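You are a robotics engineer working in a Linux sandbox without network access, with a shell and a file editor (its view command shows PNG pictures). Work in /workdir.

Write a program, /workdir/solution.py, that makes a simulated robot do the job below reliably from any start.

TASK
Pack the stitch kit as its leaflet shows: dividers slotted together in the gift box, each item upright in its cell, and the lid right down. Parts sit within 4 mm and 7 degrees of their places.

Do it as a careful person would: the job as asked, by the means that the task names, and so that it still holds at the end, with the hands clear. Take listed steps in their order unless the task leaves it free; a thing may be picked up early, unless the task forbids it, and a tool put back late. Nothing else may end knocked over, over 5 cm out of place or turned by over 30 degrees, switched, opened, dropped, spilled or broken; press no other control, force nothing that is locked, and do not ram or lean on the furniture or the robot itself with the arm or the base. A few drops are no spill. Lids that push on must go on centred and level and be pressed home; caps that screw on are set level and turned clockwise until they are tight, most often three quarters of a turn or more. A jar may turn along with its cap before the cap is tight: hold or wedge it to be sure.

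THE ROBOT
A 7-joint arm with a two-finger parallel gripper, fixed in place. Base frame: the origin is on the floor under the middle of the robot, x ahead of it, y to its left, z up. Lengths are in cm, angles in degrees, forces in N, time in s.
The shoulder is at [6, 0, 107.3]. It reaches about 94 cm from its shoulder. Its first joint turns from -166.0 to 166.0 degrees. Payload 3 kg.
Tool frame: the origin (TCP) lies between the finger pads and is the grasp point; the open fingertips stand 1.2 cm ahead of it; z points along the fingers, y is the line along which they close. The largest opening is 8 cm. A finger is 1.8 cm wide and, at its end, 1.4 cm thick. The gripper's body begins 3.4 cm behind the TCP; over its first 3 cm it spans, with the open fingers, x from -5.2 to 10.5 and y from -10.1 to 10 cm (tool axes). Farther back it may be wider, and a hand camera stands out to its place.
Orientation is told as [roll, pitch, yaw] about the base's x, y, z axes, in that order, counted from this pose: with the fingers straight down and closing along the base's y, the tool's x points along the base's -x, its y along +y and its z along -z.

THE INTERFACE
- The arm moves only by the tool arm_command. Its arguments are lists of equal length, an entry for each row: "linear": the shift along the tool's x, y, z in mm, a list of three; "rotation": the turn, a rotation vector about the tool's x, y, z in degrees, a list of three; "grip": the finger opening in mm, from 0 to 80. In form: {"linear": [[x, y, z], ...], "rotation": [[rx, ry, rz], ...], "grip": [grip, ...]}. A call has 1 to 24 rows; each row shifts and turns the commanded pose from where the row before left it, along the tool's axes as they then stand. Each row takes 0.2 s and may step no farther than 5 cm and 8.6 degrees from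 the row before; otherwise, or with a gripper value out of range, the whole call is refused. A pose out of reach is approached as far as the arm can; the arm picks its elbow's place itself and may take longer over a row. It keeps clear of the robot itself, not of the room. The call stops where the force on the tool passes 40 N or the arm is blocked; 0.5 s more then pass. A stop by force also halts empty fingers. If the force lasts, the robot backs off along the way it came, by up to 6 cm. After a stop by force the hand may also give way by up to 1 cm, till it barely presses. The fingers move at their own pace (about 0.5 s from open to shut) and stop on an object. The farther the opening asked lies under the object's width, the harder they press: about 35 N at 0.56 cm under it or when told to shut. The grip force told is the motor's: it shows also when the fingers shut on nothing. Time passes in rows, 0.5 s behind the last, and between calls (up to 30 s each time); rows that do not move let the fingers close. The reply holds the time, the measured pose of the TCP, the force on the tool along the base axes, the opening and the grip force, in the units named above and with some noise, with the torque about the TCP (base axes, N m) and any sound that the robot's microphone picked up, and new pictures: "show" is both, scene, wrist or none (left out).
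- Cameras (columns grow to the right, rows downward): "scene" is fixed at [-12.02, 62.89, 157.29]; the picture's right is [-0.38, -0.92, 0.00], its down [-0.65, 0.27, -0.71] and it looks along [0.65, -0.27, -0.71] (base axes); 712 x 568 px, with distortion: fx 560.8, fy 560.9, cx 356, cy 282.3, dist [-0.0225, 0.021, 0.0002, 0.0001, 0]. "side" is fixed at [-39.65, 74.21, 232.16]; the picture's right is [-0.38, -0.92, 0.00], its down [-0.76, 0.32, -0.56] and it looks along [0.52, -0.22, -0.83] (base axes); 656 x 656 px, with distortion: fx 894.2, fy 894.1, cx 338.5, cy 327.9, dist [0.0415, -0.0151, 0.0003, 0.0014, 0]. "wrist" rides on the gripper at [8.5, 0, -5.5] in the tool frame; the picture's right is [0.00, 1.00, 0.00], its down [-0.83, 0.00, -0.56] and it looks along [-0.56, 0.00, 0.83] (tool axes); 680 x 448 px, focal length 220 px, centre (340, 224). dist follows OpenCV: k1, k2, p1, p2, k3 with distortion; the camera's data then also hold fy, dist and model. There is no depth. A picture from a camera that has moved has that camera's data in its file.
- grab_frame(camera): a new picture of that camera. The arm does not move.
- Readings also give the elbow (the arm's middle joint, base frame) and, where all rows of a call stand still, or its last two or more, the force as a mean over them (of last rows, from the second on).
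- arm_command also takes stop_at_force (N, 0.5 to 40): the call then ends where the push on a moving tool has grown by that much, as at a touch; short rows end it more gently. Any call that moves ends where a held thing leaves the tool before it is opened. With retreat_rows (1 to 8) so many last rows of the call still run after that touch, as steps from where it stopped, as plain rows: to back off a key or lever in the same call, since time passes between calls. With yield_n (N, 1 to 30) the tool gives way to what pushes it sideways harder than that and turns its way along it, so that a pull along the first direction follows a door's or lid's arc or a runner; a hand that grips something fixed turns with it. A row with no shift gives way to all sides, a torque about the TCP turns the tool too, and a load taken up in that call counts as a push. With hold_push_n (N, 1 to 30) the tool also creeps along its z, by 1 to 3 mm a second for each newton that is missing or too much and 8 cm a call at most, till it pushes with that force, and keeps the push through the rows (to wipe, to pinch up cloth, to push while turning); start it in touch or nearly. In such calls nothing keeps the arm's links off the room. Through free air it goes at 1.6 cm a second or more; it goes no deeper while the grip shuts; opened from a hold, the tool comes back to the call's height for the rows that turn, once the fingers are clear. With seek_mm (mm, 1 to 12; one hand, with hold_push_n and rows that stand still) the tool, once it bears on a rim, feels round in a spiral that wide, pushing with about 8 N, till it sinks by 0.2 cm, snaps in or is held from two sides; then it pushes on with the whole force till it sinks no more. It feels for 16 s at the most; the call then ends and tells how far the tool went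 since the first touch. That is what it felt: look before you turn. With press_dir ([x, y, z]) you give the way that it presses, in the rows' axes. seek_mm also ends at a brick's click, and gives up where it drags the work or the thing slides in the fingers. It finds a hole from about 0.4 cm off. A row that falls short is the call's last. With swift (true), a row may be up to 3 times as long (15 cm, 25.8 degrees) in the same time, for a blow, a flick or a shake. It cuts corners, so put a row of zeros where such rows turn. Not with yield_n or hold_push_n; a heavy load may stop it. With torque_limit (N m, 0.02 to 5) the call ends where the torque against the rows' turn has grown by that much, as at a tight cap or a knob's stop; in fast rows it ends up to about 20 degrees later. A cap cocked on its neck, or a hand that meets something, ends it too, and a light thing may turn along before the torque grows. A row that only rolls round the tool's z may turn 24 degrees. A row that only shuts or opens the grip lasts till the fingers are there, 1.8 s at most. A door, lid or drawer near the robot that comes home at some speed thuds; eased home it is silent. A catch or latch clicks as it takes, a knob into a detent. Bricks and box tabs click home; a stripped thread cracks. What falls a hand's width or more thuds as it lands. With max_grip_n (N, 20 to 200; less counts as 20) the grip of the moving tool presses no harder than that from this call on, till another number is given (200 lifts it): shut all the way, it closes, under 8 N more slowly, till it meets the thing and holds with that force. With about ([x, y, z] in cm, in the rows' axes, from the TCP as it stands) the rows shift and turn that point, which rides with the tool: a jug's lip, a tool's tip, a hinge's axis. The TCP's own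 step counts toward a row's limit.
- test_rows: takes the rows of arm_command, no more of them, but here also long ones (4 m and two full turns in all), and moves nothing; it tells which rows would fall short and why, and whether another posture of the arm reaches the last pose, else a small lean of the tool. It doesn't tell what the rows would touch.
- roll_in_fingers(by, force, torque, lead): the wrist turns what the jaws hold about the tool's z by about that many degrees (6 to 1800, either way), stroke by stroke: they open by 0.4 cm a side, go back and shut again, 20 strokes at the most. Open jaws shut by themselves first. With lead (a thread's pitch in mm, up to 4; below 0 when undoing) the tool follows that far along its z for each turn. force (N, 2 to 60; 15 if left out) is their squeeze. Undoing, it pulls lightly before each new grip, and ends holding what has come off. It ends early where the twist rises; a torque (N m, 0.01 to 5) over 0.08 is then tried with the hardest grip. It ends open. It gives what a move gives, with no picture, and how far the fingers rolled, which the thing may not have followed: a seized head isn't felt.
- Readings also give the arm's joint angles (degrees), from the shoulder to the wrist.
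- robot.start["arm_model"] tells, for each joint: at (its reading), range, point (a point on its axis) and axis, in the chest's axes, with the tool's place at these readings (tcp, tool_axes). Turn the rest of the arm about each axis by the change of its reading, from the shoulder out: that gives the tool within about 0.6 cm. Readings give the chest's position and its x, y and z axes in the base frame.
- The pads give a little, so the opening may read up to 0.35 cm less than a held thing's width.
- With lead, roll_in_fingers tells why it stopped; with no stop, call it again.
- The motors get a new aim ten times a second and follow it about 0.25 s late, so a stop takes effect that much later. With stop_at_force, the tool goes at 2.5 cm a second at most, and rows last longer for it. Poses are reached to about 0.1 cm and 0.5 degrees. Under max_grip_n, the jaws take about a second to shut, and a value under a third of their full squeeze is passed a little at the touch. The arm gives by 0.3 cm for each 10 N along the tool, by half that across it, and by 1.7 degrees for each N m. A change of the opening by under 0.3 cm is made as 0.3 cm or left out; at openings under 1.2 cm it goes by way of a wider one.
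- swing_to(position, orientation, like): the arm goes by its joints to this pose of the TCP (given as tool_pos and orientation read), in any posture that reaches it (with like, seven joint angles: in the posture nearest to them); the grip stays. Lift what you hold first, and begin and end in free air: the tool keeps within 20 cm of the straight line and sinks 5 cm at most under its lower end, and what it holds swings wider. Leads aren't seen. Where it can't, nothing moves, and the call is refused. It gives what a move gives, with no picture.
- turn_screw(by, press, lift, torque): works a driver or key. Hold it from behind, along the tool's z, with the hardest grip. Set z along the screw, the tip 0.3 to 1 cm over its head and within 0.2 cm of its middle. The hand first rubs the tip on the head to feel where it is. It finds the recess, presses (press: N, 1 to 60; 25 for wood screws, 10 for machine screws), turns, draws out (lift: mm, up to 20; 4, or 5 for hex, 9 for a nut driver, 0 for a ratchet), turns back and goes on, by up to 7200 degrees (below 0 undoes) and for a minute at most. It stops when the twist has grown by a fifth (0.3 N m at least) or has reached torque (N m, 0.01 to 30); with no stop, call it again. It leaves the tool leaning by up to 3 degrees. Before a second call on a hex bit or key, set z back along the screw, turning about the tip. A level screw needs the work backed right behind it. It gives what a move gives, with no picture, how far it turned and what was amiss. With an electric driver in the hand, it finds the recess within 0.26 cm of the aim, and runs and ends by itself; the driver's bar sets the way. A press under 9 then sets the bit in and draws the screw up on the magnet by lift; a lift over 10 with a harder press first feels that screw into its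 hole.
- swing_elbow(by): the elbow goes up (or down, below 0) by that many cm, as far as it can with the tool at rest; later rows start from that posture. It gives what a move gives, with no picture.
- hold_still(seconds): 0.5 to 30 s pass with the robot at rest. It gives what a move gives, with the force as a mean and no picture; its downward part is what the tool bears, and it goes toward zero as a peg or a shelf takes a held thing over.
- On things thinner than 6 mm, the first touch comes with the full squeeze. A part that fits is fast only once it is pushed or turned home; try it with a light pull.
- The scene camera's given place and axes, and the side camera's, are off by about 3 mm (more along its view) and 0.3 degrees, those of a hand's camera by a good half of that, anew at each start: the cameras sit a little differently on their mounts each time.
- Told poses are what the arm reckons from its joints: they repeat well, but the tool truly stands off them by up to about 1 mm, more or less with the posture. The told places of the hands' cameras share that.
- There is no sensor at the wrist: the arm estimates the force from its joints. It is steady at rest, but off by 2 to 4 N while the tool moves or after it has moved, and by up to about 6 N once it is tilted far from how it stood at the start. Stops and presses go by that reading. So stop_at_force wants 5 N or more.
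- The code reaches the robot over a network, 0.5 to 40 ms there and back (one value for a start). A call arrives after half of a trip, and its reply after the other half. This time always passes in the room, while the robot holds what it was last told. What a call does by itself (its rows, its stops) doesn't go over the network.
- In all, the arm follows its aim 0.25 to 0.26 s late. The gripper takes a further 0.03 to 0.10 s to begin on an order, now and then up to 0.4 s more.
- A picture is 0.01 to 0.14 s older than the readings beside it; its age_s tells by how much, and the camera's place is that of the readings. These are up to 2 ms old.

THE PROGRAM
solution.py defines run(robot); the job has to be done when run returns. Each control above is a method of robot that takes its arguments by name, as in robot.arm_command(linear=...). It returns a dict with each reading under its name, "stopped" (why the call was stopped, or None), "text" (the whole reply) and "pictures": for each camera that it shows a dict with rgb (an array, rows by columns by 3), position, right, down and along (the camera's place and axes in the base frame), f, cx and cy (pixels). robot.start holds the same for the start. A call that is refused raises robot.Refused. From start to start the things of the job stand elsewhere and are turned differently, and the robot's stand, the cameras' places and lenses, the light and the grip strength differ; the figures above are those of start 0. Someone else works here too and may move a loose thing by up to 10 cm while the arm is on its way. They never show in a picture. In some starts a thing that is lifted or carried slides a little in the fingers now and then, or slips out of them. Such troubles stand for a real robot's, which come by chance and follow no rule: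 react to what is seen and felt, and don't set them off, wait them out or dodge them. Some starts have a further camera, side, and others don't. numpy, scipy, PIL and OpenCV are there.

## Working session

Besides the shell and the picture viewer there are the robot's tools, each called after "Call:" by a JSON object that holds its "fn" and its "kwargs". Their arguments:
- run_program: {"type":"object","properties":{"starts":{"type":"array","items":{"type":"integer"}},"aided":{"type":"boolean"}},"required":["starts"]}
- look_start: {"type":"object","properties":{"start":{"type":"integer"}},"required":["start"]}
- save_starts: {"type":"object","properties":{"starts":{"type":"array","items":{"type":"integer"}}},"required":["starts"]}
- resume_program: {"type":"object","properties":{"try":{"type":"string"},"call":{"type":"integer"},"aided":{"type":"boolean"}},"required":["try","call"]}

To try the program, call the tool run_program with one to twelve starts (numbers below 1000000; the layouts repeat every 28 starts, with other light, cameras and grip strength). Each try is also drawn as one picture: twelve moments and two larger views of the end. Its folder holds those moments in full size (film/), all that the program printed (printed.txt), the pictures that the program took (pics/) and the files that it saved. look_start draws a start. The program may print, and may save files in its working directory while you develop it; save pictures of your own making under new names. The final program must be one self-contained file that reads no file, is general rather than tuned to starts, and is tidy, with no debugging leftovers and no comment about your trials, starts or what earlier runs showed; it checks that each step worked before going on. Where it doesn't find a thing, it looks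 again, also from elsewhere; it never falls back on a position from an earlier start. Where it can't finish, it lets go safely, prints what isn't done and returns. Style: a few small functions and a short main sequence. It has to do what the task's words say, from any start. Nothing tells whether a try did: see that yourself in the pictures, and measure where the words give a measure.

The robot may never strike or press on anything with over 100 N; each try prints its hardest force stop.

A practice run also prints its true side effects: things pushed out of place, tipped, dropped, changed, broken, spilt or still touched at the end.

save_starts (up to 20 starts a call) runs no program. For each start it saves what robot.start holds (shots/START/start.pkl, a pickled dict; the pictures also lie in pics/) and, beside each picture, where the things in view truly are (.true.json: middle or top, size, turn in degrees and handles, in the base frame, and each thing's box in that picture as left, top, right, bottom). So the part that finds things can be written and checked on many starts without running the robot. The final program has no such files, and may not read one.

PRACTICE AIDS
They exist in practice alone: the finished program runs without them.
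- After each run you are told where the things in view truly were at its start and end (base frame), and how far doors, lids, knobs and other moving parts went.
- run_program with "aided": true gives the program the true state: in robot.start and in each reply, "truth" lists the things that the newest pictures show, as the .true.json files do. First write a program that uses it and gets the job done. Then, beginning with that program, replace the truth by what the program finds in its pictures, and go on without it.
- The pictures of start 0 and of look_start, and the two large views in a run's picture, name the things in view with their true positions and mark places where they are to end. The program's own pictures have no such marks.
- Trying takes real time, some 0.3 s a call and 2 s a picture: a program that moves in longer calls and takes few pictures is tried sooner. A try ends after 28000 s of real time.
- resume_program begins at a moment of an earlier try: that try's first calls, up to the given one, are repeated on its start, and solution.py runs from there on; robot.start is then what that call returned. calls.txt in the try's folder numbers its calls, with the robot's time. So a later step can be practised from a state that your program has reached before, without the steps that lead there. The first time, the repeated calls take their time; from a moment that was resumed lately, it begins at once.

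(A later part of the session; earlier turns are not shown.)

```bash
cd /workdir && cat src/50_arm.py src/60_moves.py
```

```text
# ---------------------------------------------------------------- the arm

DOWN = turn(Y, 180)
CAMERA_MOUNT = shift(8.5, 0, -5.5) @ turn(Y, -34.22) @ turn(Z, 90)
TIP = 1.2    # the fingertips stand this far ahead of the TCP
FINGER_HULLS = [corners((-0.9, 0.9), (0, 1.4), (-0.55, 1.0)),
                np.vstack([corners((-0.9, 0.9), (0.8, 1.4), [-0.55]), corners((-1.05, 1.05), (1.0, 2.65), [-2.3])]),
                corners((-1.05, 1.05), (0, 2.65), (-3.5, -2.3))]
PALM_HULL = corners((-2, 2), (-10.2, 10.2), (-5, -3.4))
FINGER = np.vstack([corners(span(-0.9, 0.9, 0.3), span(0, 1.4, 0.28), [TIP]),
                    *(corners(span(-x, x, 0.6), (y - 1.4, y), [z]) for x, y, z in (
                        (0.9, 1.4, 0.6), (0.9, 1.4, 0), (0.9, 1.4, -0.55), (0.95, 1.7, -1), (1, 2, -1.4),
                        (1, 2.3, -1.85), (1.05, 2.65, -2.3), (1.05, 2.65, -3)))])
# the rest of the hand as balls: x, y, z and radius
BALLS = np.vstack([np.insert(points, 3, radius, axis=1) for points, radius in (
    (corners((-1.2, 1.2), span(-9.4, 9.4, 1.2), [-4.4]), 1.1), (corners([0], span(-7.5, 7.5, 2.5), [-7.5]), 3.2),
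    (corners((-4.6, -3), span(-3, 3, 1.5), [-4.7]), 0.8), (corners((6, 8, 9.8), (-1.6, 0, 1.6), [-4.8]), 0.8),
    (corners([10], (-1, 1), [-6.5]), 1.5), (corners([0], [0], span(-27, -11, 4)), 5.8))])
WRIST_RADIUS = 7


def hand_points(opening):
    """The hand as balls in the tool frame: their middles and radii."""
    finger = FINGER + opening / 2 * Y
    return np.vstack([finger, finger * (1, -1, 1), BALLS[:, :3]]), np.concatenate([np.zeros(2 * len(finger)), BALLS[:, 3]])


def hand_pose(point, yaw, lean=(0, 0, 0)):
    """The tool pointing down with the camera looking along yaw, then leant by a rotation vector."""
    return shift(*point) @ turn(lean) @ turn(Z, yaw) @ DOWN


def yaw_and_lean(pose):
    """The inverse of hand_pose, with the yaw in the range over which the wrist turns."""
    lean = swing(-Z, pose[:3, 2])
    middle = heading(spot(pose) - SHOULDER) + 45
    yaw = heading((inv(lean) @ pose @ DOWN)[:3, 0])
    return (yaw - middle + 180) % 360 - 180 + middle, rotation_vector(lean)


def wrist_of(poses):
    """Where the wrist joint is: behind the tool, and beside its axis towards the shoulder."""
    axis = poses[..., :3, 2]
    behind = spot(poses) - 20.7 * axis
    inward = SHOULDER - behind
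    return behind + 8.8 * unit(inward - (inward * axis).sum(-1, keepdims=True) * axis)


def in_reach(poses):
    """Whether the arm need not stretch fully, nor turn its last joint to the end."""
    axis, across = poses[..., :3, 2], poses[..., :3, 0]
    looking = across[..., 2:] * axis / (axis[..., 2:] - 1.001) - across
    twist = (heading(looking.T) - heading((wrist_of(poses) - SHOULDER).T) - 45 + 180) % 360 - 180
    return (norm(wrist_of(poses) - SHOULDER, axis=-1) < 70.7) & (np.abs(twist) < 138) & (axis[..., 2] < -0.4)


def path_between(start, goal, step):
    """Poses from start to goal, near enough to each other for one row each."""
    a, b = (np.hstack([spot(pose), *yaw_and_lean(pose)]) for pose in (start, goal))
    count = int(max(norm((b - a)[:3]) / step, (abs(b[3] - a[3]) + norm((b - a)[4:])) / 8.2)) + 1
    return [hand_pose(p[:3], p[3], p[4:]) for p in np.linspace(a, b, count + 1)[1:]]


def backed(hand, distance):
    """The hand drawn back upward, along its pads."""
    return shift(*distance * unit(Z - hand[2, 1] * hand[:3, 1])) @ hand


class Arm:
    """Moves the tool to poses in the base frame and takes calibrated wrist pictures."""

    def __init__(self, robot):
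        self.robot, self.grip, self.mount, self.gains = robot, 8.0, CAMERA_MOUNT, None
        self.read(robot.start)
        self.aim = self.pose
        self.bias = spot(self.pose - told_camera(robot.start["pictures"]["wrist"]) @ inv(CAMERA_MOUNT))

    def read(self, reply):
        self.reply, self.width = reply, reply["gripper_width"]
        self.pose = shift(*reply["tool_pos"])
        self.pose[:3, :3] = Rotation.from_euler("xyz", reply["orientation"], degrees=True).as_matrix() @ DOWN[:3, :3]

    def move(self, *goals, grip=None, step=4.5, rest=0, show="none", **options):
        """Go through the goals; returns whether the last was reached without a stop."""
        self.grip = self.grip if grip is None else float(np.clip(grip, 0, 8))
        poses = [self.aim]
        for goal in goals:
            poses += path_between(poses[-1], goal, step)
        rows = [inv(a) @ b for a, b in zip(poses, poses[1:])] + [np.eye(4)] * rest
        for first in range(0, len(rows), 24):
            chunk = rows[first:first + 24]
            self.read(self.robot.arm_command(
                linear=[(10 * spot(row)).tolist() for row in chunk],
                rotation=[rotation_vector(row).tolist() for row in chunk], grip=[10 * self.grip] * len(chunk),
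                show=show if first + 24 >= len(rows) else "none", **options))
            if self.reply["stopped"] or any(key.startswith("out of reach") for key in self.reply):
                self.aim = self.pose
                return False
        self.aim = poses[-1]
        return True

        self.move(grip=opening, rest=3)

    def trim(self, goal, step=1.0, **options):
        """Go to a goal nearby, making up for half of what the tool stands off its aim; the rest is passing friction."""
        off = inv(self.aim) @ self.pose
        self.aim = self.aim @ shift(*spot(off) / 2) @ turn(rotation_vector(off), 0.5)
        return self.move(goal, step=step, rest=2, **options)

    def touch(self, goal, force=8, heights=(0,)):
        """Go slowly to some heights over a goal in turn and stop at a touch; returns how far the tool is above it."""
        for height in heights:
            if not self.trim(shift(z=height) @ goal, 0.4, stop_at_force=force):
                break
        return self.pose[2, 3] - goal[2, 3]

    def look(self, *goals, grip=None):
        """Go through the goals, come to rest and take a wrist picture."""
        self.move(*goals, grip=grip, rest=2, show="wrist")
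        if "wrist" not in (self.reply.get("pictures") or {}):
            self.move(rest=1, show="wrist")
        picture = self.reply["pictures"]["wrist"]
        self.pose = shift(*self.bias) @ told_camera(picture) @ inv(CAMERA_MOUNT)
        view = View(picture, self.pose @ self.mount, self.gains)
        fingers = [(hull + self.width / 2 * Y) * (1, side, 1) for hull in FINGER_HULLS for side in (-1, 1)]
        for hull in [PALM_HULL, *fingers]:
            view.free[view.covered(apply(self.pose, hull), 4)] = 0
        return view

    def calibrate(self):
        """Find how the camera sits on the hand from where the open pads show; returns whether they showed well."""
        self.move(grip=8, rest=3, show="wrist")
        view = View(self.reply["pictures"]["wrist"], CAMERA_MOUNT)
        score, seen_at = fit([view], Pads(self.width), np.eye(4), (0.3, 0.3, 0.3, 0.1, 0.1, 0.15), (12, 9, 6, 4, 3, 2, 2))
        note("calibrated", score, pv(seen_at))
        self.mount = inv(seen_at) @ CAMERA_MOUNT
        return score > 0.85


# ---------------------------------------------------------------- looking, carrying and taking hold

SURVEY = [(-36, -3, 20), (-30, -13, 10), (-15, -3, 20), (2, -3, 20), (13, -11, 10), (25, -3, 20)]    # over the mat: x, y, lean
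PLAY = 0.8    # how much wider than a thing the fingers open
IN_FINGERS = np.array([0.3, 0.02, 0.3, 0.1, 4, 0.1])


class Hold(NamedTuple):
    """A way to take a part: the hand's pose in the part's frame, and the part's width there."""
    grip: np.ndarray
    width: float


def grip_at(point, slant=0):
    """The hand in a part's frame: at a point, closing along y, its camera raised by a slant about y."""
    return shift(*point) @ turn(Y, slant) @ DOWN


class Worker:
    """The arm at the bench. load is the part in the fingers, and hold how it is held."""

    def __init__(self, robot):
        self.arm, self.bench = Arm(robot), Bench()
        self.load = self.hold = self.taken_from = None
        self.blocked = []

    def room(self, hands, opening, *but):
        """For each hand pose, its least distance from the things; far below zero if it is out of reach or blocked."""
        room, usable = np.full(len(hands), -99.0), in_reach(hands)
        for blocked in self.blocked[-3:]:
            usable &= (norm(spot(hands - blocked), axis=1) > 0.4) | (np.abs(hands[:, :3, 1] @ blocked[:3, 1]) < 0.95)
        points, radii = hand_points(min(opening, 8))
        points = np.concatenate([apply(hands[usable], points), wrist_of(hands[usable])[:, None]], axis=1)
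        room[usable] = (self.bench.clearance(points, self.load, *but) - [*radii, WRIST_RADIUS]).min(1)
        return room

    def first_free(self, hands, opening, margin, *but):
        """The index of the first of some hand poses that leaves a margin, or None."""
        for first in range(0, len(hands), 40):
            free = self.room(hands[first:first + 40], opening, *but) > margin
            if free.any():
                return first + free.argmax()
        return None

    def raised(self, hand):
        """The hand pose, lifted till the hand and its load clear the box."""
        points, radii = hand_points(self.arm.grip)
        lowest = min(apply(hand, points)[:, 2] - radii)
        for hull in self.load.hulls() if self.load else ():
            lowest = min(lowest, *apply(hand @ inv(self.hold.grip), hull)[:, 2])
        return shift(z=max(0, self.bench.box.pose[2, 3] + 1.5 - lowest)) @ hand

    def route(self, goal):
        """Poses that lead to a goal: clear of the leaflet, and with an item round the box rather than over it."""
        def cost(route):
            hands = np.array([hand for a, b in zip(route, route[1:]) for hand in path_between(a, b, 2)])
            room = self.room(hands[::2], self.arm.grip)
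            over_box = self.bench.in_box(spot(hands), 2).sum() * isinstance(self.load, Item)
            return len(hands) + 6 * over_box - 100 * room[room > -99].min(initial=1) + 5 * (room == -99).sum()

        start, end, box = self.raised(self.arm.aim), self.raised(goal), self.bench.box.pose
        first, last = local(box, spot(start))[0], local(box, spot(end))[0]
        ways = [[], [(first, -18)], [(last, -18)], [(first, -18), (last, -18)]]
        if isinstance(self.load, Item):
            ways += [[*corner, (last, y)] for x in (-14, 14) for y in (-9, 9) for corner in ([], [(x, y)], [(x, -y), (x, y)])]
        routes = [[start, *(shift(*(box @ (x, y, 0, 1) - end[:, 3])[:2]) @ end for x, y in way), end] for way in ways]
        return min(routes, key=cost) + [goal]

    def look(self, hand):
        view = self.arm.look(*self.route(hand), grip=None if self.load else 8)
        return view.without([self.carried()] if self.holding() else [])

    def look_down(self, point, height, lean=0):
        """A picture from above a point, or from as near there as the hand can get."""
        ahead, inward = heading(self.bench.box.pose[:3, 1]), unit((SHOULDER - point) * (1, 1, 0))
        turns = np.array([turn(Z, ahead + yaw) @ turn(Y, lean - less) @ DOWN @ shift(*-spot(CAMERA_MOUNT))
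                          for less in (0, 15) for yaw in (0, 45, -45, 90, -80, 135, 170)])
        hands = placed(point + height * Z + np.outer((2, 5, 8, 13, 20), inward), turns)
        index = self.first_free(hands, 8, 1)
        if index is None:
            raise Unfinished("the camera cannot be brought over the bench")
        return self.look(hands[index])

    def survey_views(self, aside=(0, 0)):
        """Pictures of the whole bench."""
        bench = self.bench
        frame = bench.box.pose if bench.mat.pose is None else bench.mat.pose @ shift(z=Box.height)
        return [self.look_down(spot(frame @ shift(x, y) @ shift(*aside)), 23, lean) for x, y, lean in SURVEY]

    def look_for(self, part):
        """Survey the bench, from other places each time, till a part is found; take in what else has moved."""
        bench = self.bench
        for aside in ((4, -3), (-5, -6), (0, 4)):
            views = self.survey_views(aside)
            seen = bench.follow(views, bench.box)
            bench.survey(views, [other for other in bench.parts if other not in (*bench.packed, self.load)])
            if part.pose is not None and (seen or part is not bench.box):
                return
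        raise Unfinished(f"the {part.name} cannot be found")

    def measure(self, part, plan):
        """Look at a part from where it will be taken, till it is where it was thought to be; returns the plan's hold."""
        for _ in range(6):
            if part.pose is None:
                self.look_for(part)
            before, hold = part.pose, plan(self, part)
            views = [self.look(backed(part.pose @ hold.grip, 6))] if hold else []
            if not views or self.bench.confirm(views, part)[0] < 0.9 * SURE:
                views.append(self.look_down(spot(before), 14))
            hold = self.bench.follow(views, part) and plan(self, part)
            if not hold:
                part.pose = None
            elif norm(spot(part.pose - before)) < 0.8:
                return hold
        raise Unfinished(f"the fingers cannot get at the {part.name}")

    def take(self, part, plan):
        """Take hold of a part in the way that a plan gives, and lift it; returns whether that worked."""
        arm, hold = self.arm, self.measure(part, plan)
        hand, opening = part.pose @ hold.grip, hold.width + PLAY
        near = norm(spot(backed(hand, 6) - arm.aim)) < 1.5 and norm(rotation_vector(inv(hand) @ arm.aim)) < 12
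        arm.move(*([] if near else self.route(backed(hand, 6))), backed(hand, 4.5), grip=opening, rest=2)
        short = arm.touch(hand, 10)
        note("take", part.name, short, pv(hold.grip @ DOWN), pv(hand))
        if short < 0.35:
            return self.lift(part, hold)
        self.blocked.append(hand)
        self.withdraw(opening)
        return False

    def lift(self, part, hold):
        """Shut the fingers on a part and lift it; returns whether they hold it."""
        arm, pose = self.arm, part.pose
        arm.set_grip(0)
        miss = inv(pose @ hold.grip) @ arm.pose
        miss = shift(miss[0, 3], 0, miss[2, 3]) @ turn(Y, rotation_vector(miss)[1])
        self.load, self.hold, self.taken_from, self.blocked = part, Hold(hold.grip @ miss, hold.width), pose, []
        note("closed", self.arm.width)
        if not self.holding():
            part.pose = pose
            self.withdraw(hold.width + PLAY)
            return False
        arm.move(shift(z=3.5) @ arm.aim, step=1.2)
        return self.holding()

    def withdraw(self, opening):
        """Open the fingers and draw them off."""
        self.arm.set_grip(opening)
        self.arm.move(backed(self.arm.aim, 3), step=1)

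    def holding(self):
        """Whether the load is between the fingers; if it is not, it has to be looked for."""
        if self.load and not max(0.1, self.hold.width - 0.7) < self.arm.width < self.hold.width + 0.2:
            note("LOST", self.load.name)
            self.load.pose = self.load = None
        return self.load is not None

    def carried(self):
        self.load.pose = self.arm.pose @ inv(self.hold.grip)
        return self.load

    def gauge(self, view):
        """Measure how the load sits in the fingers. An item has slid only if that fits the picture clearly better."""
        part, pose, least = self.load, self.carried().pose, FOUND
        if isinstance(part, Item):
            least = 1.4 * fit([view], part, pose, IN_FINGERS / 6)[0]
            score, pose = refit([view], part, climb([view], part, pose[None], IN_FINGERS)[0], IN_FINGERS)
        elif isinstance(part, Divider):
            score, pose = fit([view], part, pose, (0.3, 0.05, 0.05, 0, 0.5, 0.5), (9, 6, 4, 3, 2, 2))
        else:
            starts = pose @ np.array([turn(axis, angle) for axis in (X, Y) for angle in (0, -5, 5)])
            starts[3] = climb([view], part, pose[None], ASKEW)[0]
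            score, pose = best(fit([view], part, start, ASKEW / 2, (24, 16, 12, 9, 6, 4, 3, 2, 2)) for start in starts)
        note("held", part.name, least, score, pv(inv(part.pose) @ pose), "SLID" if score > least and isinstance(part, Item) else "")
        if score > least:
            self.hold = Hold(inv(pose) @ self.arm.pose, self.hold.width)

    def look_with_load(self, *goals):
        """A picture at the last of some hand poses, without the load; None if the load has slipped out."""
        view = self.arm.look(*goals)
        if not self.holding():
            return None
        self.gauge(view)
        return view.without([self.carried()])

    def box_unmoved(self, view, slack):
        """Measure the box in a picture; returns whether it is where it was thought to be."""
        box, before = self.bench.box, self.bench.box.pose
        seen = view is not None and self.bench.follow([view], box)
        return seen and norm(apply(box.pose - before, corners(*np.outer((10, 3, 0), (-1, 1)))), axis=1).max() < slack

    def bring(self, place):
        """Carry the load to the hand pose by the box that place gives; returns whether it is still held."""
        for attempt in range(6):
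            if attempt in (2, 4):
                self.look_for(self.bench.box)
            if self.box_unmoved(self.look_with_load(*self.route(place())), 0.7) or not self.load:
                return self.load is not None
        raise Unfinished("the box cannot be seen well")

    def let_go(self, extra):
        """Open the fingers by a little and draw them off; the part is taken to be where it was held."""
        self.carried()
        self.load = None
        self.withdraw(self.arm.width + extra)

    def put_down(self, poses=np.zeros((0, 4, 4))):
        """Set the load down at the first of some poses that leaves the hand room, or else where it came from.

        Returns whether it got to one of the poses.
        """
        index = self.first_free(poses @ self.hold.grip, self.hold.width + 1.5, 0.3, self.bench.mat)
        pose = self.taken_from if index is None else poses[index]
        if self.look_with_load(*self.route(shift(z=3) @ pose @ self.hold.grip)) is None:
            return False
        short = self.arm.touch(pose @ self.hold.grip, 6, (1.3, -0.2))
        note("put down", self.load.name, short, index, pv(pose))
        self.let_go(1.2)
        return index is not None
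```

```bash
cd /workdir && cat src/70_job.py; cat dev_tail.py mk.sh xp.sh edit.py
```

```text
# ---------------------------------------------------------------- the steps of the job

SLANTS = (0, -8, 8, -16, 16)
END_FOR_END = yaws(180, 360)


def look_round(worker):
    """Find the box in the room's cameras, then everything on the bench in the wrist camera."""
    arm, bench = worker.arm, worker.bench
    room_views = ([View(arm.robot.grab_frame(camera="scene")["pictures"]["scene"])] for _ in range(2))
    own_views = ([arm.look(turn(Z, yaw) @ hand_pose((50, 0, 118), 0))] for yaw in (45, 0, -45, 90))
    if not any(bench.spot_box(views, 80 * Z, 100, [0]) for views in itertools.chain(room_views, own_views)):
        raise Unfinished("the box cannot be found")
    for x in (0, -12, 12):
        arm.move(bench.box.pose @ hand_pose((x, -8, 17), 90, (-20, 0, 0)))
        if arm.calibrate():
            break
    views = worker.survey_views()
    if not bench.spot_box(views, spot(bench.box.pose), 12.5, (-3, 0, 3)):
        raise Unfinished("the box cannot be found")
    beside_box = apply(bench.box.pose, corners((-22, -19, -16, 16), span(-12, 10, 2), [-Box.height]))
    arm.gains = grey_gains(np.concatenate([view.colours_at(beside_box) for view in views]))
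    for view in views:
        view.balance(arm.gains)
    bench.spot_furniture(views)
    note("box", pv(bench.box.pose), "mat", pv(inv(bench.box.pose) @ bench.mat.pose), bench.mat.half, "leaflet", pv(inv(bench.box.pose) @ bench.leaflet.pose), arm.gains)
    bench.survey(views, bench.dividers)
    bench.stands = [Stand(divider) for divider in bench.dividers if divider.pose is not None]
    bench.survey(views, bench.parts)


def inspect(worker, part, slack):
    """Look down at a part's seat and measure the part there; returns its pose in the seat's frame, or None."""
    bench, views = worker.bench, []
    for y in (3 * isinstance(part, Divider), -6):
        views.append(worker.look_down(spot(bench.box.pose @ shift(*spot(part.seat) + y * Y)), 14))
        bench.follow(views, bench.box)
        score, pose = refit(bench.apart(views, part), part, bench.seat(part), slack)
        if score > SURE:
            break
    else:
        score, pose = best([(score, pose), bench.find(bench.apart(views, part), part)], 1.15)
    note("inspect", part.name, score, pv(inv(bench.seat(part)) @ pose))
    if score < FOUND:
        part.pose = None
        return None
    bench.update(part, pose)
    return inv(bench.seat(part)) @ part.pose


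def seats_within_reach(worker, part, hold):
    """The seat of a divider or the lid, either way round, if the hand can bring it there."""
    seats = worker.bench.seat(part) @ END_FOR_END
    rooms = worker.room(seats @ hold.grip, hold.width + 1, part)
    return seats[(rooms > 0) & in_reach(seats @ turn(Z, 22 * isinstance(part, Divider)) @ hold.grip)]


def hand_at_seat(worker, offset):
    """The hand pose that holds the divider or lid at an offset from its seat."""
    seats = seats_within_reach(worker, worker.load, worker.hold)
    if not len(seats):
        raise Unfinished("the box is out of reach")
    return seats[0] @ offset @ worker.hold.grip


def first_hold(worker, part, options, margin, *but):
    """Of some grips and widths, the first that leaves the hand a margin, at whichever end of the part leaves more."""
    for grip, width in options:
        grips = END_FOR_END @ grip
        rooms = worker.room(part.pose @ grips, width + PLAY, *but)
        if rooms.max() > margin and len(seats_within_reach(worker, part, Hold(grip, width))):
            return Hold(grips[rooms.argmax()], width)
    return None


def divider_plan(worker, divider):
    """The long divider is held in the middle, a short one beside its slot, and a fallen one by its edges."""
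    offsets = (0, 2.6, -2.6) if divider.half_length > 6 else (2.6, -2.6)
    if tilt_of(divider.pose) < 45:
        options = [(grip_at((offset, 0, 1.3), slant), divider.thickness) for slant in SLANTS for offset in offsets]
        return first_hold(worker, divider, options, 0.1, divider)
    upward = swing(Z, np.sign(divider.pose[2, 1]) * Y)
    grips = np.array([upward @ end @ turn(X, roll) @ grip_at((offset, 0, 1.05 + abs(roll) / 25 + abs(slant) / 70), slant)
                      for roll in (0, 15, -15) for slant in (0, -12, 12) for offset in (0, 1, -1, 2, -2, 3, -3)
                      for end in END_FOR_END])
    index = worker.first_free(divider.pose @ grips, 3 + PLAY, -0.1, divider)
    return None if index is None else Hold(grips[index], 3)


def stand_up(worker):
    """Lay the held divider so that its top juts out over the mat's front edge, tip it up on one pad and grip it."""
    arm, bench, divider = worker.arm, worker.bench, worker.load
    front, half = bench.mat.sides()[2]
    flat = turn(X, 90) @ END_FOR_END[int(worker.hold.grip[1, 2] > 0)]
    poses = front @ placed(corners(sorted(span(12 - half, half - 12, 2), key=abs), [0.5], [0.15]), flat[None])
    body = corners(span(-divider.half_length, divider.half_length, 1), [0], (-1.5, 0, 1.5))
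    if not worker.put_down(poses[bench.clearance(apply(poses, body), divider, bench.mat).min(1) > 1.5]):
        return False
    if not bench.follow([worker.look_down(spot(divider.pose), 14)], divider):
        return False
    offset = 0 if divider.half_length > 6 else 2.6
    frame = shift(*spot(divider.pose)) @ turn(Z, heading(divider.pose[:3, 2]) + 90) @ shift(0, 1.5, -0.15)
    divider.pose = frame @ turn(X, 30) @ shift(0, 0.15, 1.5)
    grips = END_FOR_END @ grip_at((offset, 0, 1.3))
    hold = Hold(grips[worker.room(divider.pose @ grips, 2.2, divider).argmax()], divider.thickness)

    def hand(raised, depth, gap):
        edge = spot(frame @ turn(X, 90 - raised) @ shift(z=3)) - spot(frame @ turn(X, 30) @ shift(z=3))
        return shift(*edge) @ divider.pose @ shift(0, gap - 0.15, 1.4 - depth) @ hold.grip

    arm.move(*worker.route(hand(0, -3, 0.7)), grip=2.2, rest=2)
    arm.trim(hand(0, 0.45, 0.7), 0.5)
    arm.move(*(hand(raised, 0.45, 1.1) for raised in range(0, 61, 5)), hand(60, 1.4, 1.1), step=0.3, rest=1)
    arm.move(hand(60, 1.4, 0.5), grip=1.3, rest=1)
    return worker.lift(divider, hold)


def slot_in(worker):
    """Lower the held divider askew between the walls, square it, and push it down; returns whether it got there."""
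    def hand(height, yaw=0):
        return hand_at_seat(worker, shift(z=height) @ turn(Z, yaw))

    def long_stands(view):
        """Measure the long divider under a short one; if it has fallen over, it has to be packed again."""
        if crossing and bench.follow([view], long) and tilt_of(long.pose) > 20:
            bench.packed.remove(long)
        return not crossing or long in bench.packed

    arm, bench, divider, long = worker.arm, worker.bench, worker.load, worker.bench.dividers[0]
    crossing = divider is not long
    entered, stages = (3.8, (3.2, 2.5, 1.8, 1.1, -0.2)) if crossing else (2.6, (1.3, 0.5, -0.2))
    if not worker.bring(lambda: hand(5.4, 22)) or arm.touch(hand(entered, 22)) > 0.25:
        return False
    view = worker.look_with_load(hand(entered), hand(entered - 0.25))
    if not (worker.box_unmoved(view, 1) and long_stands(view)):
        return False
    aside = crossing * np.clip(local(long.pose, spot(bench.seat(divider)))[1], -0.25, 0.25)
    goal = shift(*-aside * long.pose[:3, 1]) @ hand(0)
    left = arm.touch(goal, 8, stages)
    if 0.25 < left < 1.5:
        left = arm.touch(goal, 18, [-0.2])
    note("slot", left, aside, pv(inv(goal) @ arm.pose))
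    if len(bench.packed) == 1 and not ((view := worker.look_with_load()) and long_stands(view)):
        return False
    return left < 0.4


def place_divider(worker, divider):
    if not worker.take(divider, divider_plan) or worker.hold.width > 1 and not stand_up(worker):
        return
    if slot_in(worker):
        worker.let_go(1.0)
    elif worker.holding():
        worker.arm.move(shift(z=3) @ worker.arm.aim, step=1)
        worker.put_down()


def divider_seated(worker, divider):
    error = inspect(worker, divider, (0.2, 0.2, 0.1, 1, 0.5, 2.5))
    return error is not None and norm(spot(error)) < 0.35 and tilt_of(error) < 5 and abs(error[1, 0]) < 0.07


def release_pose(worker, item, grip):
    """The lowest hand pose over an item's seat at which the fingers can open.

    None unless the item is held by just its top, as the fingers cannot follow it into its cell.
    """
    if apply(grip, FINGER)[:, 2].min() < item.half_height - 1.25 or grip[2, 2] > -0.95:
        return None
    turns = np.array([turn(Z, yaw - heading(grip[:3, 1])) for yaw in (180, 90, 270, 0)])
    hands = worker.bench.seat(item) @ placed(np.outer(span(0.1, 3, 0.1), Z), turns) @ grip
    index = worker.first_free(hands, item.thickness + 0.8, 0.25, item)
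    return None if index is None else hands[index]


def standing_tilt(item, grip):
    """How nearly upright an item that is held so can be set down before the hand meets the ground."""
    points, radii = hand_points(item.thickness + 1.5)
    away = turn(Z, heading(grip[:3, 2]) + 180)
    for tilt in (0, 6, 12, 18, 24):
        pose = item.resting(-tilt) @ inv(away)
        if min(apply(pose @ grip, points)[:, 2] - radii) > 0.35:
            return tilt, pose
    return None, None


def item_grips(worker, item):
    """Pairs of cost and grip: by the top, or else so that the item can be stood on the mat, or at least moved."""
    tilt, small = tilt_of(item.pose), item.radius < 1
    for slant in SLANTS[:1 if small else None] if tilt < 4 else ():
        grip = grip_at((0, 0, item.half_height + TIP - (0.95 if small else 0.7)), slant)
        if release_pose(worker, item, grip) is not None:
            yield abs(slant) / 4, grip
    for slant, rise, back in itertools.product(range(-132, 133, 6), (0, 0.5, 1), (0, 0.5, 1)):
        grip = grip_at((0, 0, rise * (item.half_height - 0.4)), slant) @ shift(z=-back)
        if abs(abs(slant) - tilt) < 60:
            left = standing_tilt(item, grip)[0]
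            yield 10 + (60 + abs(abs(slant) - 90) if left is None else left + abs(slant) / 6) + 3 * (rise + back), grip


def item_plan(worker, item):
    """The grip of least cost that leaves room for the fingers, turned about the item's axis as suits best."""
    spins = yaws(180 if tilt_of(item.pose) > 45 else 15, 360)
    least, spin, hold = np.inf, np.eye(4), None
    for cost, grip in sorted(item_grips(worker, item), key=lambda option: option[0]):
        if cost < least:
            hands = item.pose @ spins @ grip
            rooms = worker.room(hands, item.thickness + PLAY, item)
            index = np.argmax(np.minimum(rooms, 0.6) - 0.05 * hands[:, :2, 0] @ unit(spot(item.pose) - SHOULDER)[:2])
            cost += 40 * max(0.25 - rooms[index], 0)
            if rooms[index] > 0 and cost < least:
                least, spin, hold = cost, spins[index], Hold(grip, item.thickness)
    note("plan", item.name, least)
    item.pose = item.pose @ spin
    return hold


def park(worker):
    """Stand the held item on a free spot of the mat; if the grip does not allow that, lay it there."""
    bench, item = worker.bench, worker.load
    tilt, pose = standing_tilt(item, worker.hold.grip)
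    if tilt is None:
        pose = item.resting(item.lying) @ turn(Z, 180 - heading(worker.hold.grip[:3, 2] * (-1, -1, 1)))
    points = bench.grid(2, -6)
    free = np.minimum(bench.clearance(points + 1.5 * Z, item, bench.mat), 8) * ~bench.in_box(points)
    points = points[np.argsort(np.abs(norm(points - SHOULDER, axis=1) - 66) / 10 - free)[:20:2]]
    hand_yaw = yaw_and_lean(pose @ worker.hold.grip)[0]
    ahead = heading(SHOULDER - points[0]) if tilt is None else heading(points[0] - SHOULDER) - hand_yaw
    turns = np.array([turn(Z, ahead + yaw) for yaw in (0, 30, -30, 60, -60, 90, -90, 130, 170)])
    if worker.put_down(placed(points, turns @ pose)):
        rest = item.resting(item.lying if tilt is None else 0)
        bench.update(item, shift(*bench.ground(spot(item.pose)[None])[0]) @ turn(Z, heading(item.pose[:3, 2])) @ rest)


def drop_in(worker):
    """Lower the held item into its cell as far as the fingers go, and let it down; returns whether it did."""
    arm, item = worker.arm, worker.load

    def hand():
        pose = release_pose(worker, item, worker.hold.grip)
        return worker.raised(arm.aim) if pose is None else pose

    if release_pose(worker, item, worker.hold.grip) is None or not worker.bring(lambda: worker.raised(hand())):
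        return False
    arm.trim(worker.raised(hand()))
    short = arm.touch(hand())
    note("drop", item.name, short, pv(inv(worker.bench.seat(item)) @ worker.carried().pose))
    if short < 0.4 and release_pose(worker, item, worker.hold.grip) is not None:
        worker.let_go(0.5)
        return True
    arm.move(worker.raised(arm.aim), step=1)
    return False


def place_item(worker, item):
    if worker.take(item, item_plan) and not drop_in(worker) and worker.holding():
        park(worker)


def nudge(worker, item):
    """Slide an item to its seat with the shut fingertips on its top."""
    arm, bench = worker.arm, worker.bench
    way = spot(bench.seat(item) - item.pose) * (1, 1, 0)
    start = shift(*spot(item.pose) - 0.5 * way + (item.half_height + TIP) * Z)
    hands = start @ turn(Z, heading(bench.box.pose[:3, 1])) @ yaws(90, 360) @ DOWN
    hand = hands[np.argmax(np.minimum(worker.room(hands, 0, item), 0.4))]
    arm.move(*worker.route(shift(z=3) @ hand), grip=0, rest=2)
    if arm.touch(shift(z=-0.3) @ hand, 6) < 0.6:
        arm.move(rest=3, hold_push_n=7)
        arm.trim(shift(*way + 0.1 * unit(way)) @ arm.pose, 0.15, hold_push_n=7)
        note("nudged", way, arm.reply["ft_force"], arm.reply["tool_pos"])
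    arm.trim(shift(z=4) @ arm.pose)


def item_seated(worker, item):
    """Whether an item is seen to stand in its cell; one that is off its seat is slid there."""
    for slack in (0.28, 0.28, 0.32, 1.8):
        error = inspect(worker, item, UPRIGHT)
        if error is None or norm(spot(error)) > 1.8 or tilt_of(error) > 7:
            return False
        if norm(spot(error)) < slack:
            return True
        nudge(worker, item)
    return False


def lid_plan(worker, lid):
    """Take the lid by its knot; if it lies too far off for that, lean the hand and take in the near wall too."""
    by_knot = [(grip_at((0, 0, 1.4 + slant / 70), slant), lid.thickness) for slant in (0, 8, 16)]
    by_wall = [(shift(x, -2.66, 1.15) @ turn(X, 15) @ end @ grip_at((0, 0, 0), slant), 7.55)
               for slant in range(0, 33, 8) for x in (0, 0.6, -0.6) for end in END_FOR_END]
    hold = first_hold(worker, lid, by_knot + by_wall, 0.03)
    note("lid plan", hold and pv(hold.grip @ DOWN))
    return hold


def place_lid(worker, lid):
    """Lower the lid and press it home; where it meets the rim, try a little aside.

    Past the held lid the box shows only at a slant, so it is measured from above beforehand.
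    """
    arm, bench, box = worker.arm, worker.bench, worker.bench.box
    bench.follow([worker.look_down(spot(box.pose), 14)], box)
    from_above = box.pose
    if not worker.take(lid, lid_plan):
        return
    for x, y in ((0, 0), (0, 0.2), (0, -0.2), (0.2, 0), (-0.2, 0)):
        if not worker.bring(lambda: shift(*-15 * box.pose[:3, 1]) @ hand_at_seat(worker, shift(z=3.5))):
            return
        if norm(spot(box.pose - from_above)) < 0.6:
            bench.update(box, from_above)
        goal = hand_at_seat(worker, shift(x, y))
        arm.move(shift(z=3.5) @ goal, shift(z=3) @ goal, rest=2)
        left = arm.touch(goal, 10, (2.5, 2.0, -0.5))
        note("lid", left, pv(inv(goal) @ arm.pose))
        if left < 0.7:
            left = arm.touch(goal, 22, [-1.5])
            note("pressed", left)
            worker.let_go(1.2)
            return
        arm.move(shift(z=2.5) @ arm.aim, step=1)
    worker.put_down()


def lid_seated(worker, lid):
    bench = worker.bench
    view = worker.look_down(spot(bench.box.pose @ shift(y=-8)), 16)
    score, lid.pose = best(fit([view], lid, start, ASKEW / 2, (12, 9, 6, 4, 3, 2, 2)) for start in (lid.pose, bench.seat(lid)))
    error = inv(bench.seat(lid)) @ lid.pose
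    note("lid on", score, pv(error))
    return score > FOUND and norm(spot(error)) < 1 and error[2, 3] < 0.3 and tilt_of(error) < 1.5


def pack(worker, parts, place, seated):
    """Place the parts in their order, till each has been seen in its seat."""
    bench = worker.bench
    for _ in range(2 * len(parts) + 12):
        part = next((part for part in parts if part not in bench.packed), None)
        if part is None:
            return
        if part.pose is None:
            worker.look_for(part)
        if norm(spot(part.pose - bench.seat(part))[:2]) < 1.8 and seated(worker, part):
            bench.packed.append(part)
        else:
            place(worker, part)
    raise Unfinished(f"the {part.name} does not go in")


def run(robot):
    worker = Worker(robot)
    bench = worker.bench
    try:
        look_round(worker)
        pack(worker, bench.dividers, place_divider, divider_seated)
        pack(worker, bench.items, place_item, item_seated)
        pack(worker, [bench.lid], place_lid, lid_seated)
        print("The kit is packed.")
    except Unfinished as trouble:
        if worker.holding():
            worker.put_down()
        print(f"Not finished, as {trouble}. Not packed:", ", ".join(part.name for part in bench.parts if part not in bench.packed))
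    worker.arm.move(shift(z=8) @ worker.arm.aim, grip=8)


import pickle as _pk, builtins as _bi
_notes=[]
def note(*a):
    _notes.append(f"[{len(_L.log)-1}] "+" ".join(np.array2string(x,precision=2,suppress_small=True) if isinstance(x,np.ndarray) else f"{x:.2f}" if isinstance(x,(float,np.floating)) else str(x) for x in a))
class _Log:
    def __init__(s,robot):
        s._r=robot; s.start=robot.start; s.Refused=robot.Refused; s.log=[]; s._add('start',{},robot.start)
    def _add(s,n,k,r):
        d={a:b for a,b in r.items() if a!='pictures'}
        d['pictures']={c:{a:b for a,b in p.items() if a!='rgb'} for c,p in (r.get('pictures') or {}).items()}
        s.log.append((n,k,d))
        if r.get('stopped'): _notes.append(f"[{len(s.log)-1}] STOP {r['stopped']} F={r.get('ft_force')} z={r.get('tool_pos')}")
        for a,b in r.items():
            if a.startswith('out of reach') or 'sound' in a or 'heard' in a: _notes.append(f"[{len(s.log)-1}] {a}: {b}")
    def __getattr__(s,n):
        def f(**k):
            r=getattr(s._r,n)(**k); s._add(n,k,r); return r
        return f
def pv(T): return np.r_[T[:3,3],rotation_vector(T)]
_run=run
def run(robot):
    global _L
    _L=_Log(robot)
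    try: _run(_L)
    finally:
        _pk.dump(_L.log,open('log.pkl','wb')); open('notes.txt','w').write("\n".join(_notes)+"\n")
#!/bin/bash
cd /workdir; cat src/*.py > final.py; if [ "$1" = final ]; then sed -e '/^ *note(.*)$/d' final.py > solution.py; else cat final.py dev_tail.py > solution.py; fi
#!/bin/bash
# xp.sh file : solution.py = sources + experiment (which defines run) + logging
cd /workdir; cat src/*.py > final.py; cat final.py $1 dev_tail.py > solution.py
def sub(f,a,b,n=1):
    f='/workdir/src/'+[x for x in __import__('os').listdir('/workdir/src') if x.startswith(f)][0]
    s=open(f).read(); assert a in s,(f,a); open(f,'w').write(s.replace(a,b,n))
def between(f,a,b,new):
    f='/workdir/src/'+[x for x in __import__('os').listdir('/workdir/src') if x.startswith(f)][0]
    s=open(f).read(); i=s.index(a); j=s.index(b,i) if b else len(s); open(f,'w').write(s[:i]+new+s[j:])
```

View /workdir/start0/pics/000_scene.png

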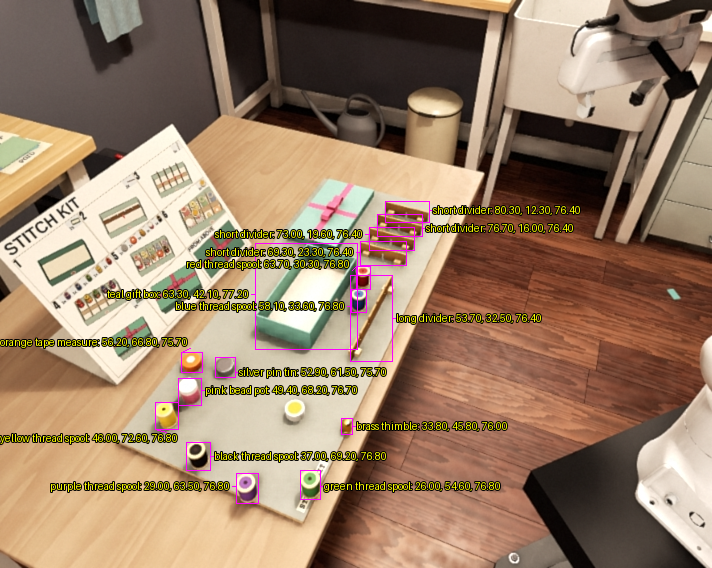

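```bash
cd /workdir && ./mk.sh && cat summ.py sh.py x_flat.py off.py | head -220
```

```text
import geo,sys,re,numpy as np,glob,os
from solution import *
np.set_printoptions(precision=2,suppress=True,linewidth=160)
def tool(r):
    p=shift(*r['tool_pos']); p[:3,:3]=Rotation.from_euler("xyz",r["orientation"],degrees=True).as_matrix()@DOWN[:3,:3]; return p
def nums(s): return [float(x) for x in re.findall(r'-?\d+\.\d*',s)]
def match(T,name): return [x for x in T if all(w in x['name'] for w in name.split())]
for d in sorted(sum([[os.path.basename(x) for x in glob.glob(f'runs/{a}*')] for a in sys.argv[1:]],[])):
    L=geo.runlog(d); N=open(f'runs/{d}/notes.txt').read().split('\n'); print('==',d,len(L),'calls',open(f'runs/{d}/printed.txt').read().strip()[-300:])
    T0=L[0][2].get('truth'); out=[]
    for n in N:
        m=re.match(r'\[(\d+)\] +(.*)',n)
        if not m: continue
        i,t=int(m[1]),m[2]; v=nums(t); show=False
        if t.startswith('found'):
            name=re.match(r'found ([a-z ]+) ',t)[1]; show=v[0]<.42 or v[-1]>4
            if T0 and i<12 and len(v)>3 and match(T0,name):
                tb=shift(*T0[0]['centre'])@turn(Z,T0[0]['yaw'])@shift(z=2.3)
                x=min(match(T0,name),key=lambda x:norm(local(tb,np.array(x['centre']))-v[1:4])); e=norm(local(tb,np.array(x['centre']))-v[1:4])
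                if e>.6 or abs(x['tilt']-v[-1])>5 or show: show=True; t+=f" ERR {e:.1f} truetilt {x['tilt']}"
        elif t.startswith('follow'): show=v[0]<.3 or norm(v[1:4])>.4
        elif t.startswith('then'): show=v[0]<.3 or norm(v[1:4])>.4
        elif t.startswith('inspect'): show=v[0]<.35 or norm(v[1:4])>.22
        elif t.startswith('take'): show=abs(v[0])>.2 or abs(v[5])>17; t=t[:t.index(']')+1]
        elif t.startswith('held'): show='SLID' in t
        elif t.startswith('slot'): show=v[0]>.35
        elif t.startswith('drop'): show=abs(v[0])>.2 or v[3]>2.9 or norm(v[4:6])>2
        elif t.startswith('plan'): show=not v or v[0]>5
        elif t.startswith('calibrated'): show=v[0]<.9
        elif t.startswith(('box','closed','mat','lid plan','pressed')): show=False
        elif t.startswith('STOP'): show=not any(q.startswith((f'[{i}] slot',f'[{i}] lid ',f'[{i}] pressed',f'[{i}] put down')) for q in N); t=t[:5]+t[13:62]+t[t.index(' F='):]
        else: show=True
        if show: out.append((i,re.sub(r' +',' ',t).replace('-0. ','0 ').replace(' 0. ',' 0 ')))
    last={}; heldat={}
    for i,(n,k,r) in enumerate(L):
        for x in (r.get('truth') or []) if 'tool_pos' in r else []:
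            c=np.array(x['centre']); nm=x['name']
            if 'short' in nm: continue
            l=local(tool(r),c); held=i>12 and r['finger_force']>5 and r['gripper_width']<7 and norm(l)<3.5 and abs(l[1])<.5 and 'box' not in nm
            if held:
                tk=[nums(q) for q in N if ' take ' in q and int(q[1:q.index(']')])<=i][-1]
                g=shift(*tk[1:4])@turn(tk[4:7])@DOWN; e=l-spot(inv(g))
                if norm(e)>.35 and r['gripper_width']>.1: out.append((i,f"  truth: in hand {nm} off {e} tilt {x['tilt']}"))
                heldat[nm]=i
            elif nm in last and heldat.get(nm,-1)<last[nm][1] and norm(c-last[nm][0])>.25 and ('box' in nm or not(last.get('teal gift box') and norm((c-last['teal gift box'][0])[:2])<10.5)): out.append((i,f"  truth: {nm} moved {c-last[nm][0]} tilt {x['tilt']} yaw {x['yaw']}"))
            last[nm]=(c,i)
    for i,t in sorted(out,key=lambda o:o[0]): print(f' [{i}] {t}')
"""sh.py RUN call... : wrist pictures (flipped) at these calls"""
from off import *
import sys,glob,os
d=os.path.basename(glob.glob(f'runs/{sys.argv[1]}*')[0]); L=geo.runlog(d); P=geo.runpics(d)
idx=[i for i,(n,a,r) in enumerate(L) if 'wrist' in r['pictures']]
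ims=[]
for c in sys.argv[2:]:
    i=min(idx,key=lambda i:abs(i-int(c))); im=np.ascontiguousarray(P[idx.index(i)]['rgb'][::-1,::-1,::-1].astype(np.uint8)); cv2.putText(im,str(i),(5,25),0,.8,(0,255,255),2); ims.append(im)
mont(ims,2,'v/a.png')

def run(robot):
    worker = Worker(robot); bench = worker.bench; arm = worker.arm
    look_round(worker)
    done = []
    def place(worker, d):
        if d not in done and d in bench.dividers[:2]:
            done.append(d); worker.take(d, divider_plan)
            at = bench.seat(d) if d is bench.dividers[0] else bench.box.pose @ shift(-16, 0, -3) @ turn(Z, 60)
            seats = at @ END_FOR_END @ shift(z=3.5) @ turn(X, 14) @ worker.hold.grip
            arm.move(*worker.route(seats[in_reach(seats)][0]), rest=2); arm.set_grip(2.5); worker.holding()
            arm.move(shift(z=3) @ arm.aim)
        else: place_divider(worker, d)
    try: pack(worker, bench.dividers[:3], place, divider_seated); print("dividers ok")
    except Unfinished as t: print(t)
"""dev: offline views of a run"""
import geo,importlib,sys,cv2,numpy as np
import solution as S
from solution import *
from mont import mont
def runviews(d):
    L=geo.runlog(d); P=geo.runpics(d); out={}; k=0; mount=CAMERA_MOUNT
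    r0=L[0][2]
    pose0=shift(*r0['tool_pos'])@DOWN; bias=spot(pose0-told_camera(P[0])@inv(CAMERA_MOUNT))
    cal=False
    for i,(n,a,r) in enumerate(L):
        if 'wrist' not in r['pictures']: continue
        p=P[k]; k+=1
        assert np.allclose(p['position'],r['pictures']['wrist']['position'],atol=.02),(i,k)
        p.update({x:r['pictures']['wrist'][x] for x in ('position','right','down','along')})
        out[i]=(p,r)
    bq=0
    for i,(p,r) in list(out.items())[:6]:
        if r['gripper_width']>7.9:
            q,s=fit([View(p,CAMERA_MOUNT)],Pads(r['gripper_width']),np.eye(4),(0.3,0.3,0.3,0.1,0.1,0.15),(12,9,6,4,3,2,2))
            if q>bq: bq=q; mount=inv(s)@CAMERA_MOUNT
    V={}
    for i,(p,r) in out.items():
        pose=shift(*bias)@told_camera(p)@inv(CAMERA_MOUNT); v=View(p,pose@mount)
        for hull in [PALM_HULL]+[(h+r['gripper_width']/2*Y)*(1,sd,1) for h in FINGER_HULLS for sd in (-1,1)]: v.free[v.covered(apply(pose,hull),4)]=0
        v.tool=pose; v.truth=r.get('truth'); v.width=r['gripper_width']; V[i]=v
    return V
def tp(t): return shift(*t['centre'])@turn(Z,t['yaw'])
def tr(v,name): return [tp(t) for t in v.truth if name in t['name']][0]
def draw(v,things,k=2,crop=None,flip=True):
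    im=cv2.resize(v.rgb[...,::-1].astype(np.uint8),None,fx=k,fy=k,interpolation=cv2.INTER_CUBIC); A=[]
    for part,pose in things:
        P=v.project(apply(pose,part.edges(local(pose,v.eye))[:,0])); A.append(P)
        for p in np.clip(P,-99,2000): cv2.circle(im,tuple(np.round((p+.5)*k-.5).astype(int)),1,(255,0,255),-1)
    if crop:
        P=np.concatenate(A); a=np.maximum(P.min(0)-crop,0)*k; b=(P.max(0)+crop)*k; im=im[int(a[1]):int(b[1]),int(a[0]):int(b[0])]
    return np.ascontiguousarray(im[::-1,::-1] if flip else im)
np.set_printoptions(precision=2,suppress=True,linewidth=160)
def pv(T): return np.r_[T[:3,3],rotation_vector(T)]
def prep(d,idx=None):
    idx=idx or (slice(1,4) if d[:3]=='006' else slice(2,7) if d<'011' else slice(2,8))
    V=runviews(d); T=geo.runlog(d)[0][2]['truth']; views=[V[k] for k in list(V)[idx]]
    b=Bench(); tb=tp(T[0])@shift(z=2.3); b.box.pose=tb
    ring=apply(b.box.pose,corners(span(-25,25,2),span(-14,10,2),[-4.6])); ring=ring[b.box.distance(ring)>3]
    g=grey_gains(np.concatenate([v.colours_at(ring) for v in views]))
    for v in V.values(): v.balance(g)
    b.mat.pose=tb@shift(0,-1.6,-4.6)
    return V,T,views,b
def crop(v,part,pose,col,k=4,m=28):
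    c=v.project(spot(pose)).round().astype(int)
    if not(0<c[0]<680 and 0<c[1]<448): return np.zeros((2*m*k,4*m*k,3),np.uint8)
    im=draw(v,[(part,pose)],k,flip=False); mp=cv2.resize(cv2.cvtColor(np.uint8(255*v.colour(col)*(v.free>0)),cv2.COLOR_GRAY2BGR),None,fx=k,fy=k)
    f=lambda a:cv2.getRectSubPix(a,(2*m*k,2*m*k),tuple((c*k).astype(float)))[::-1,::-1]
    return np.hstack([f(im),f(mp)])
S.note=lambda *a:None
```

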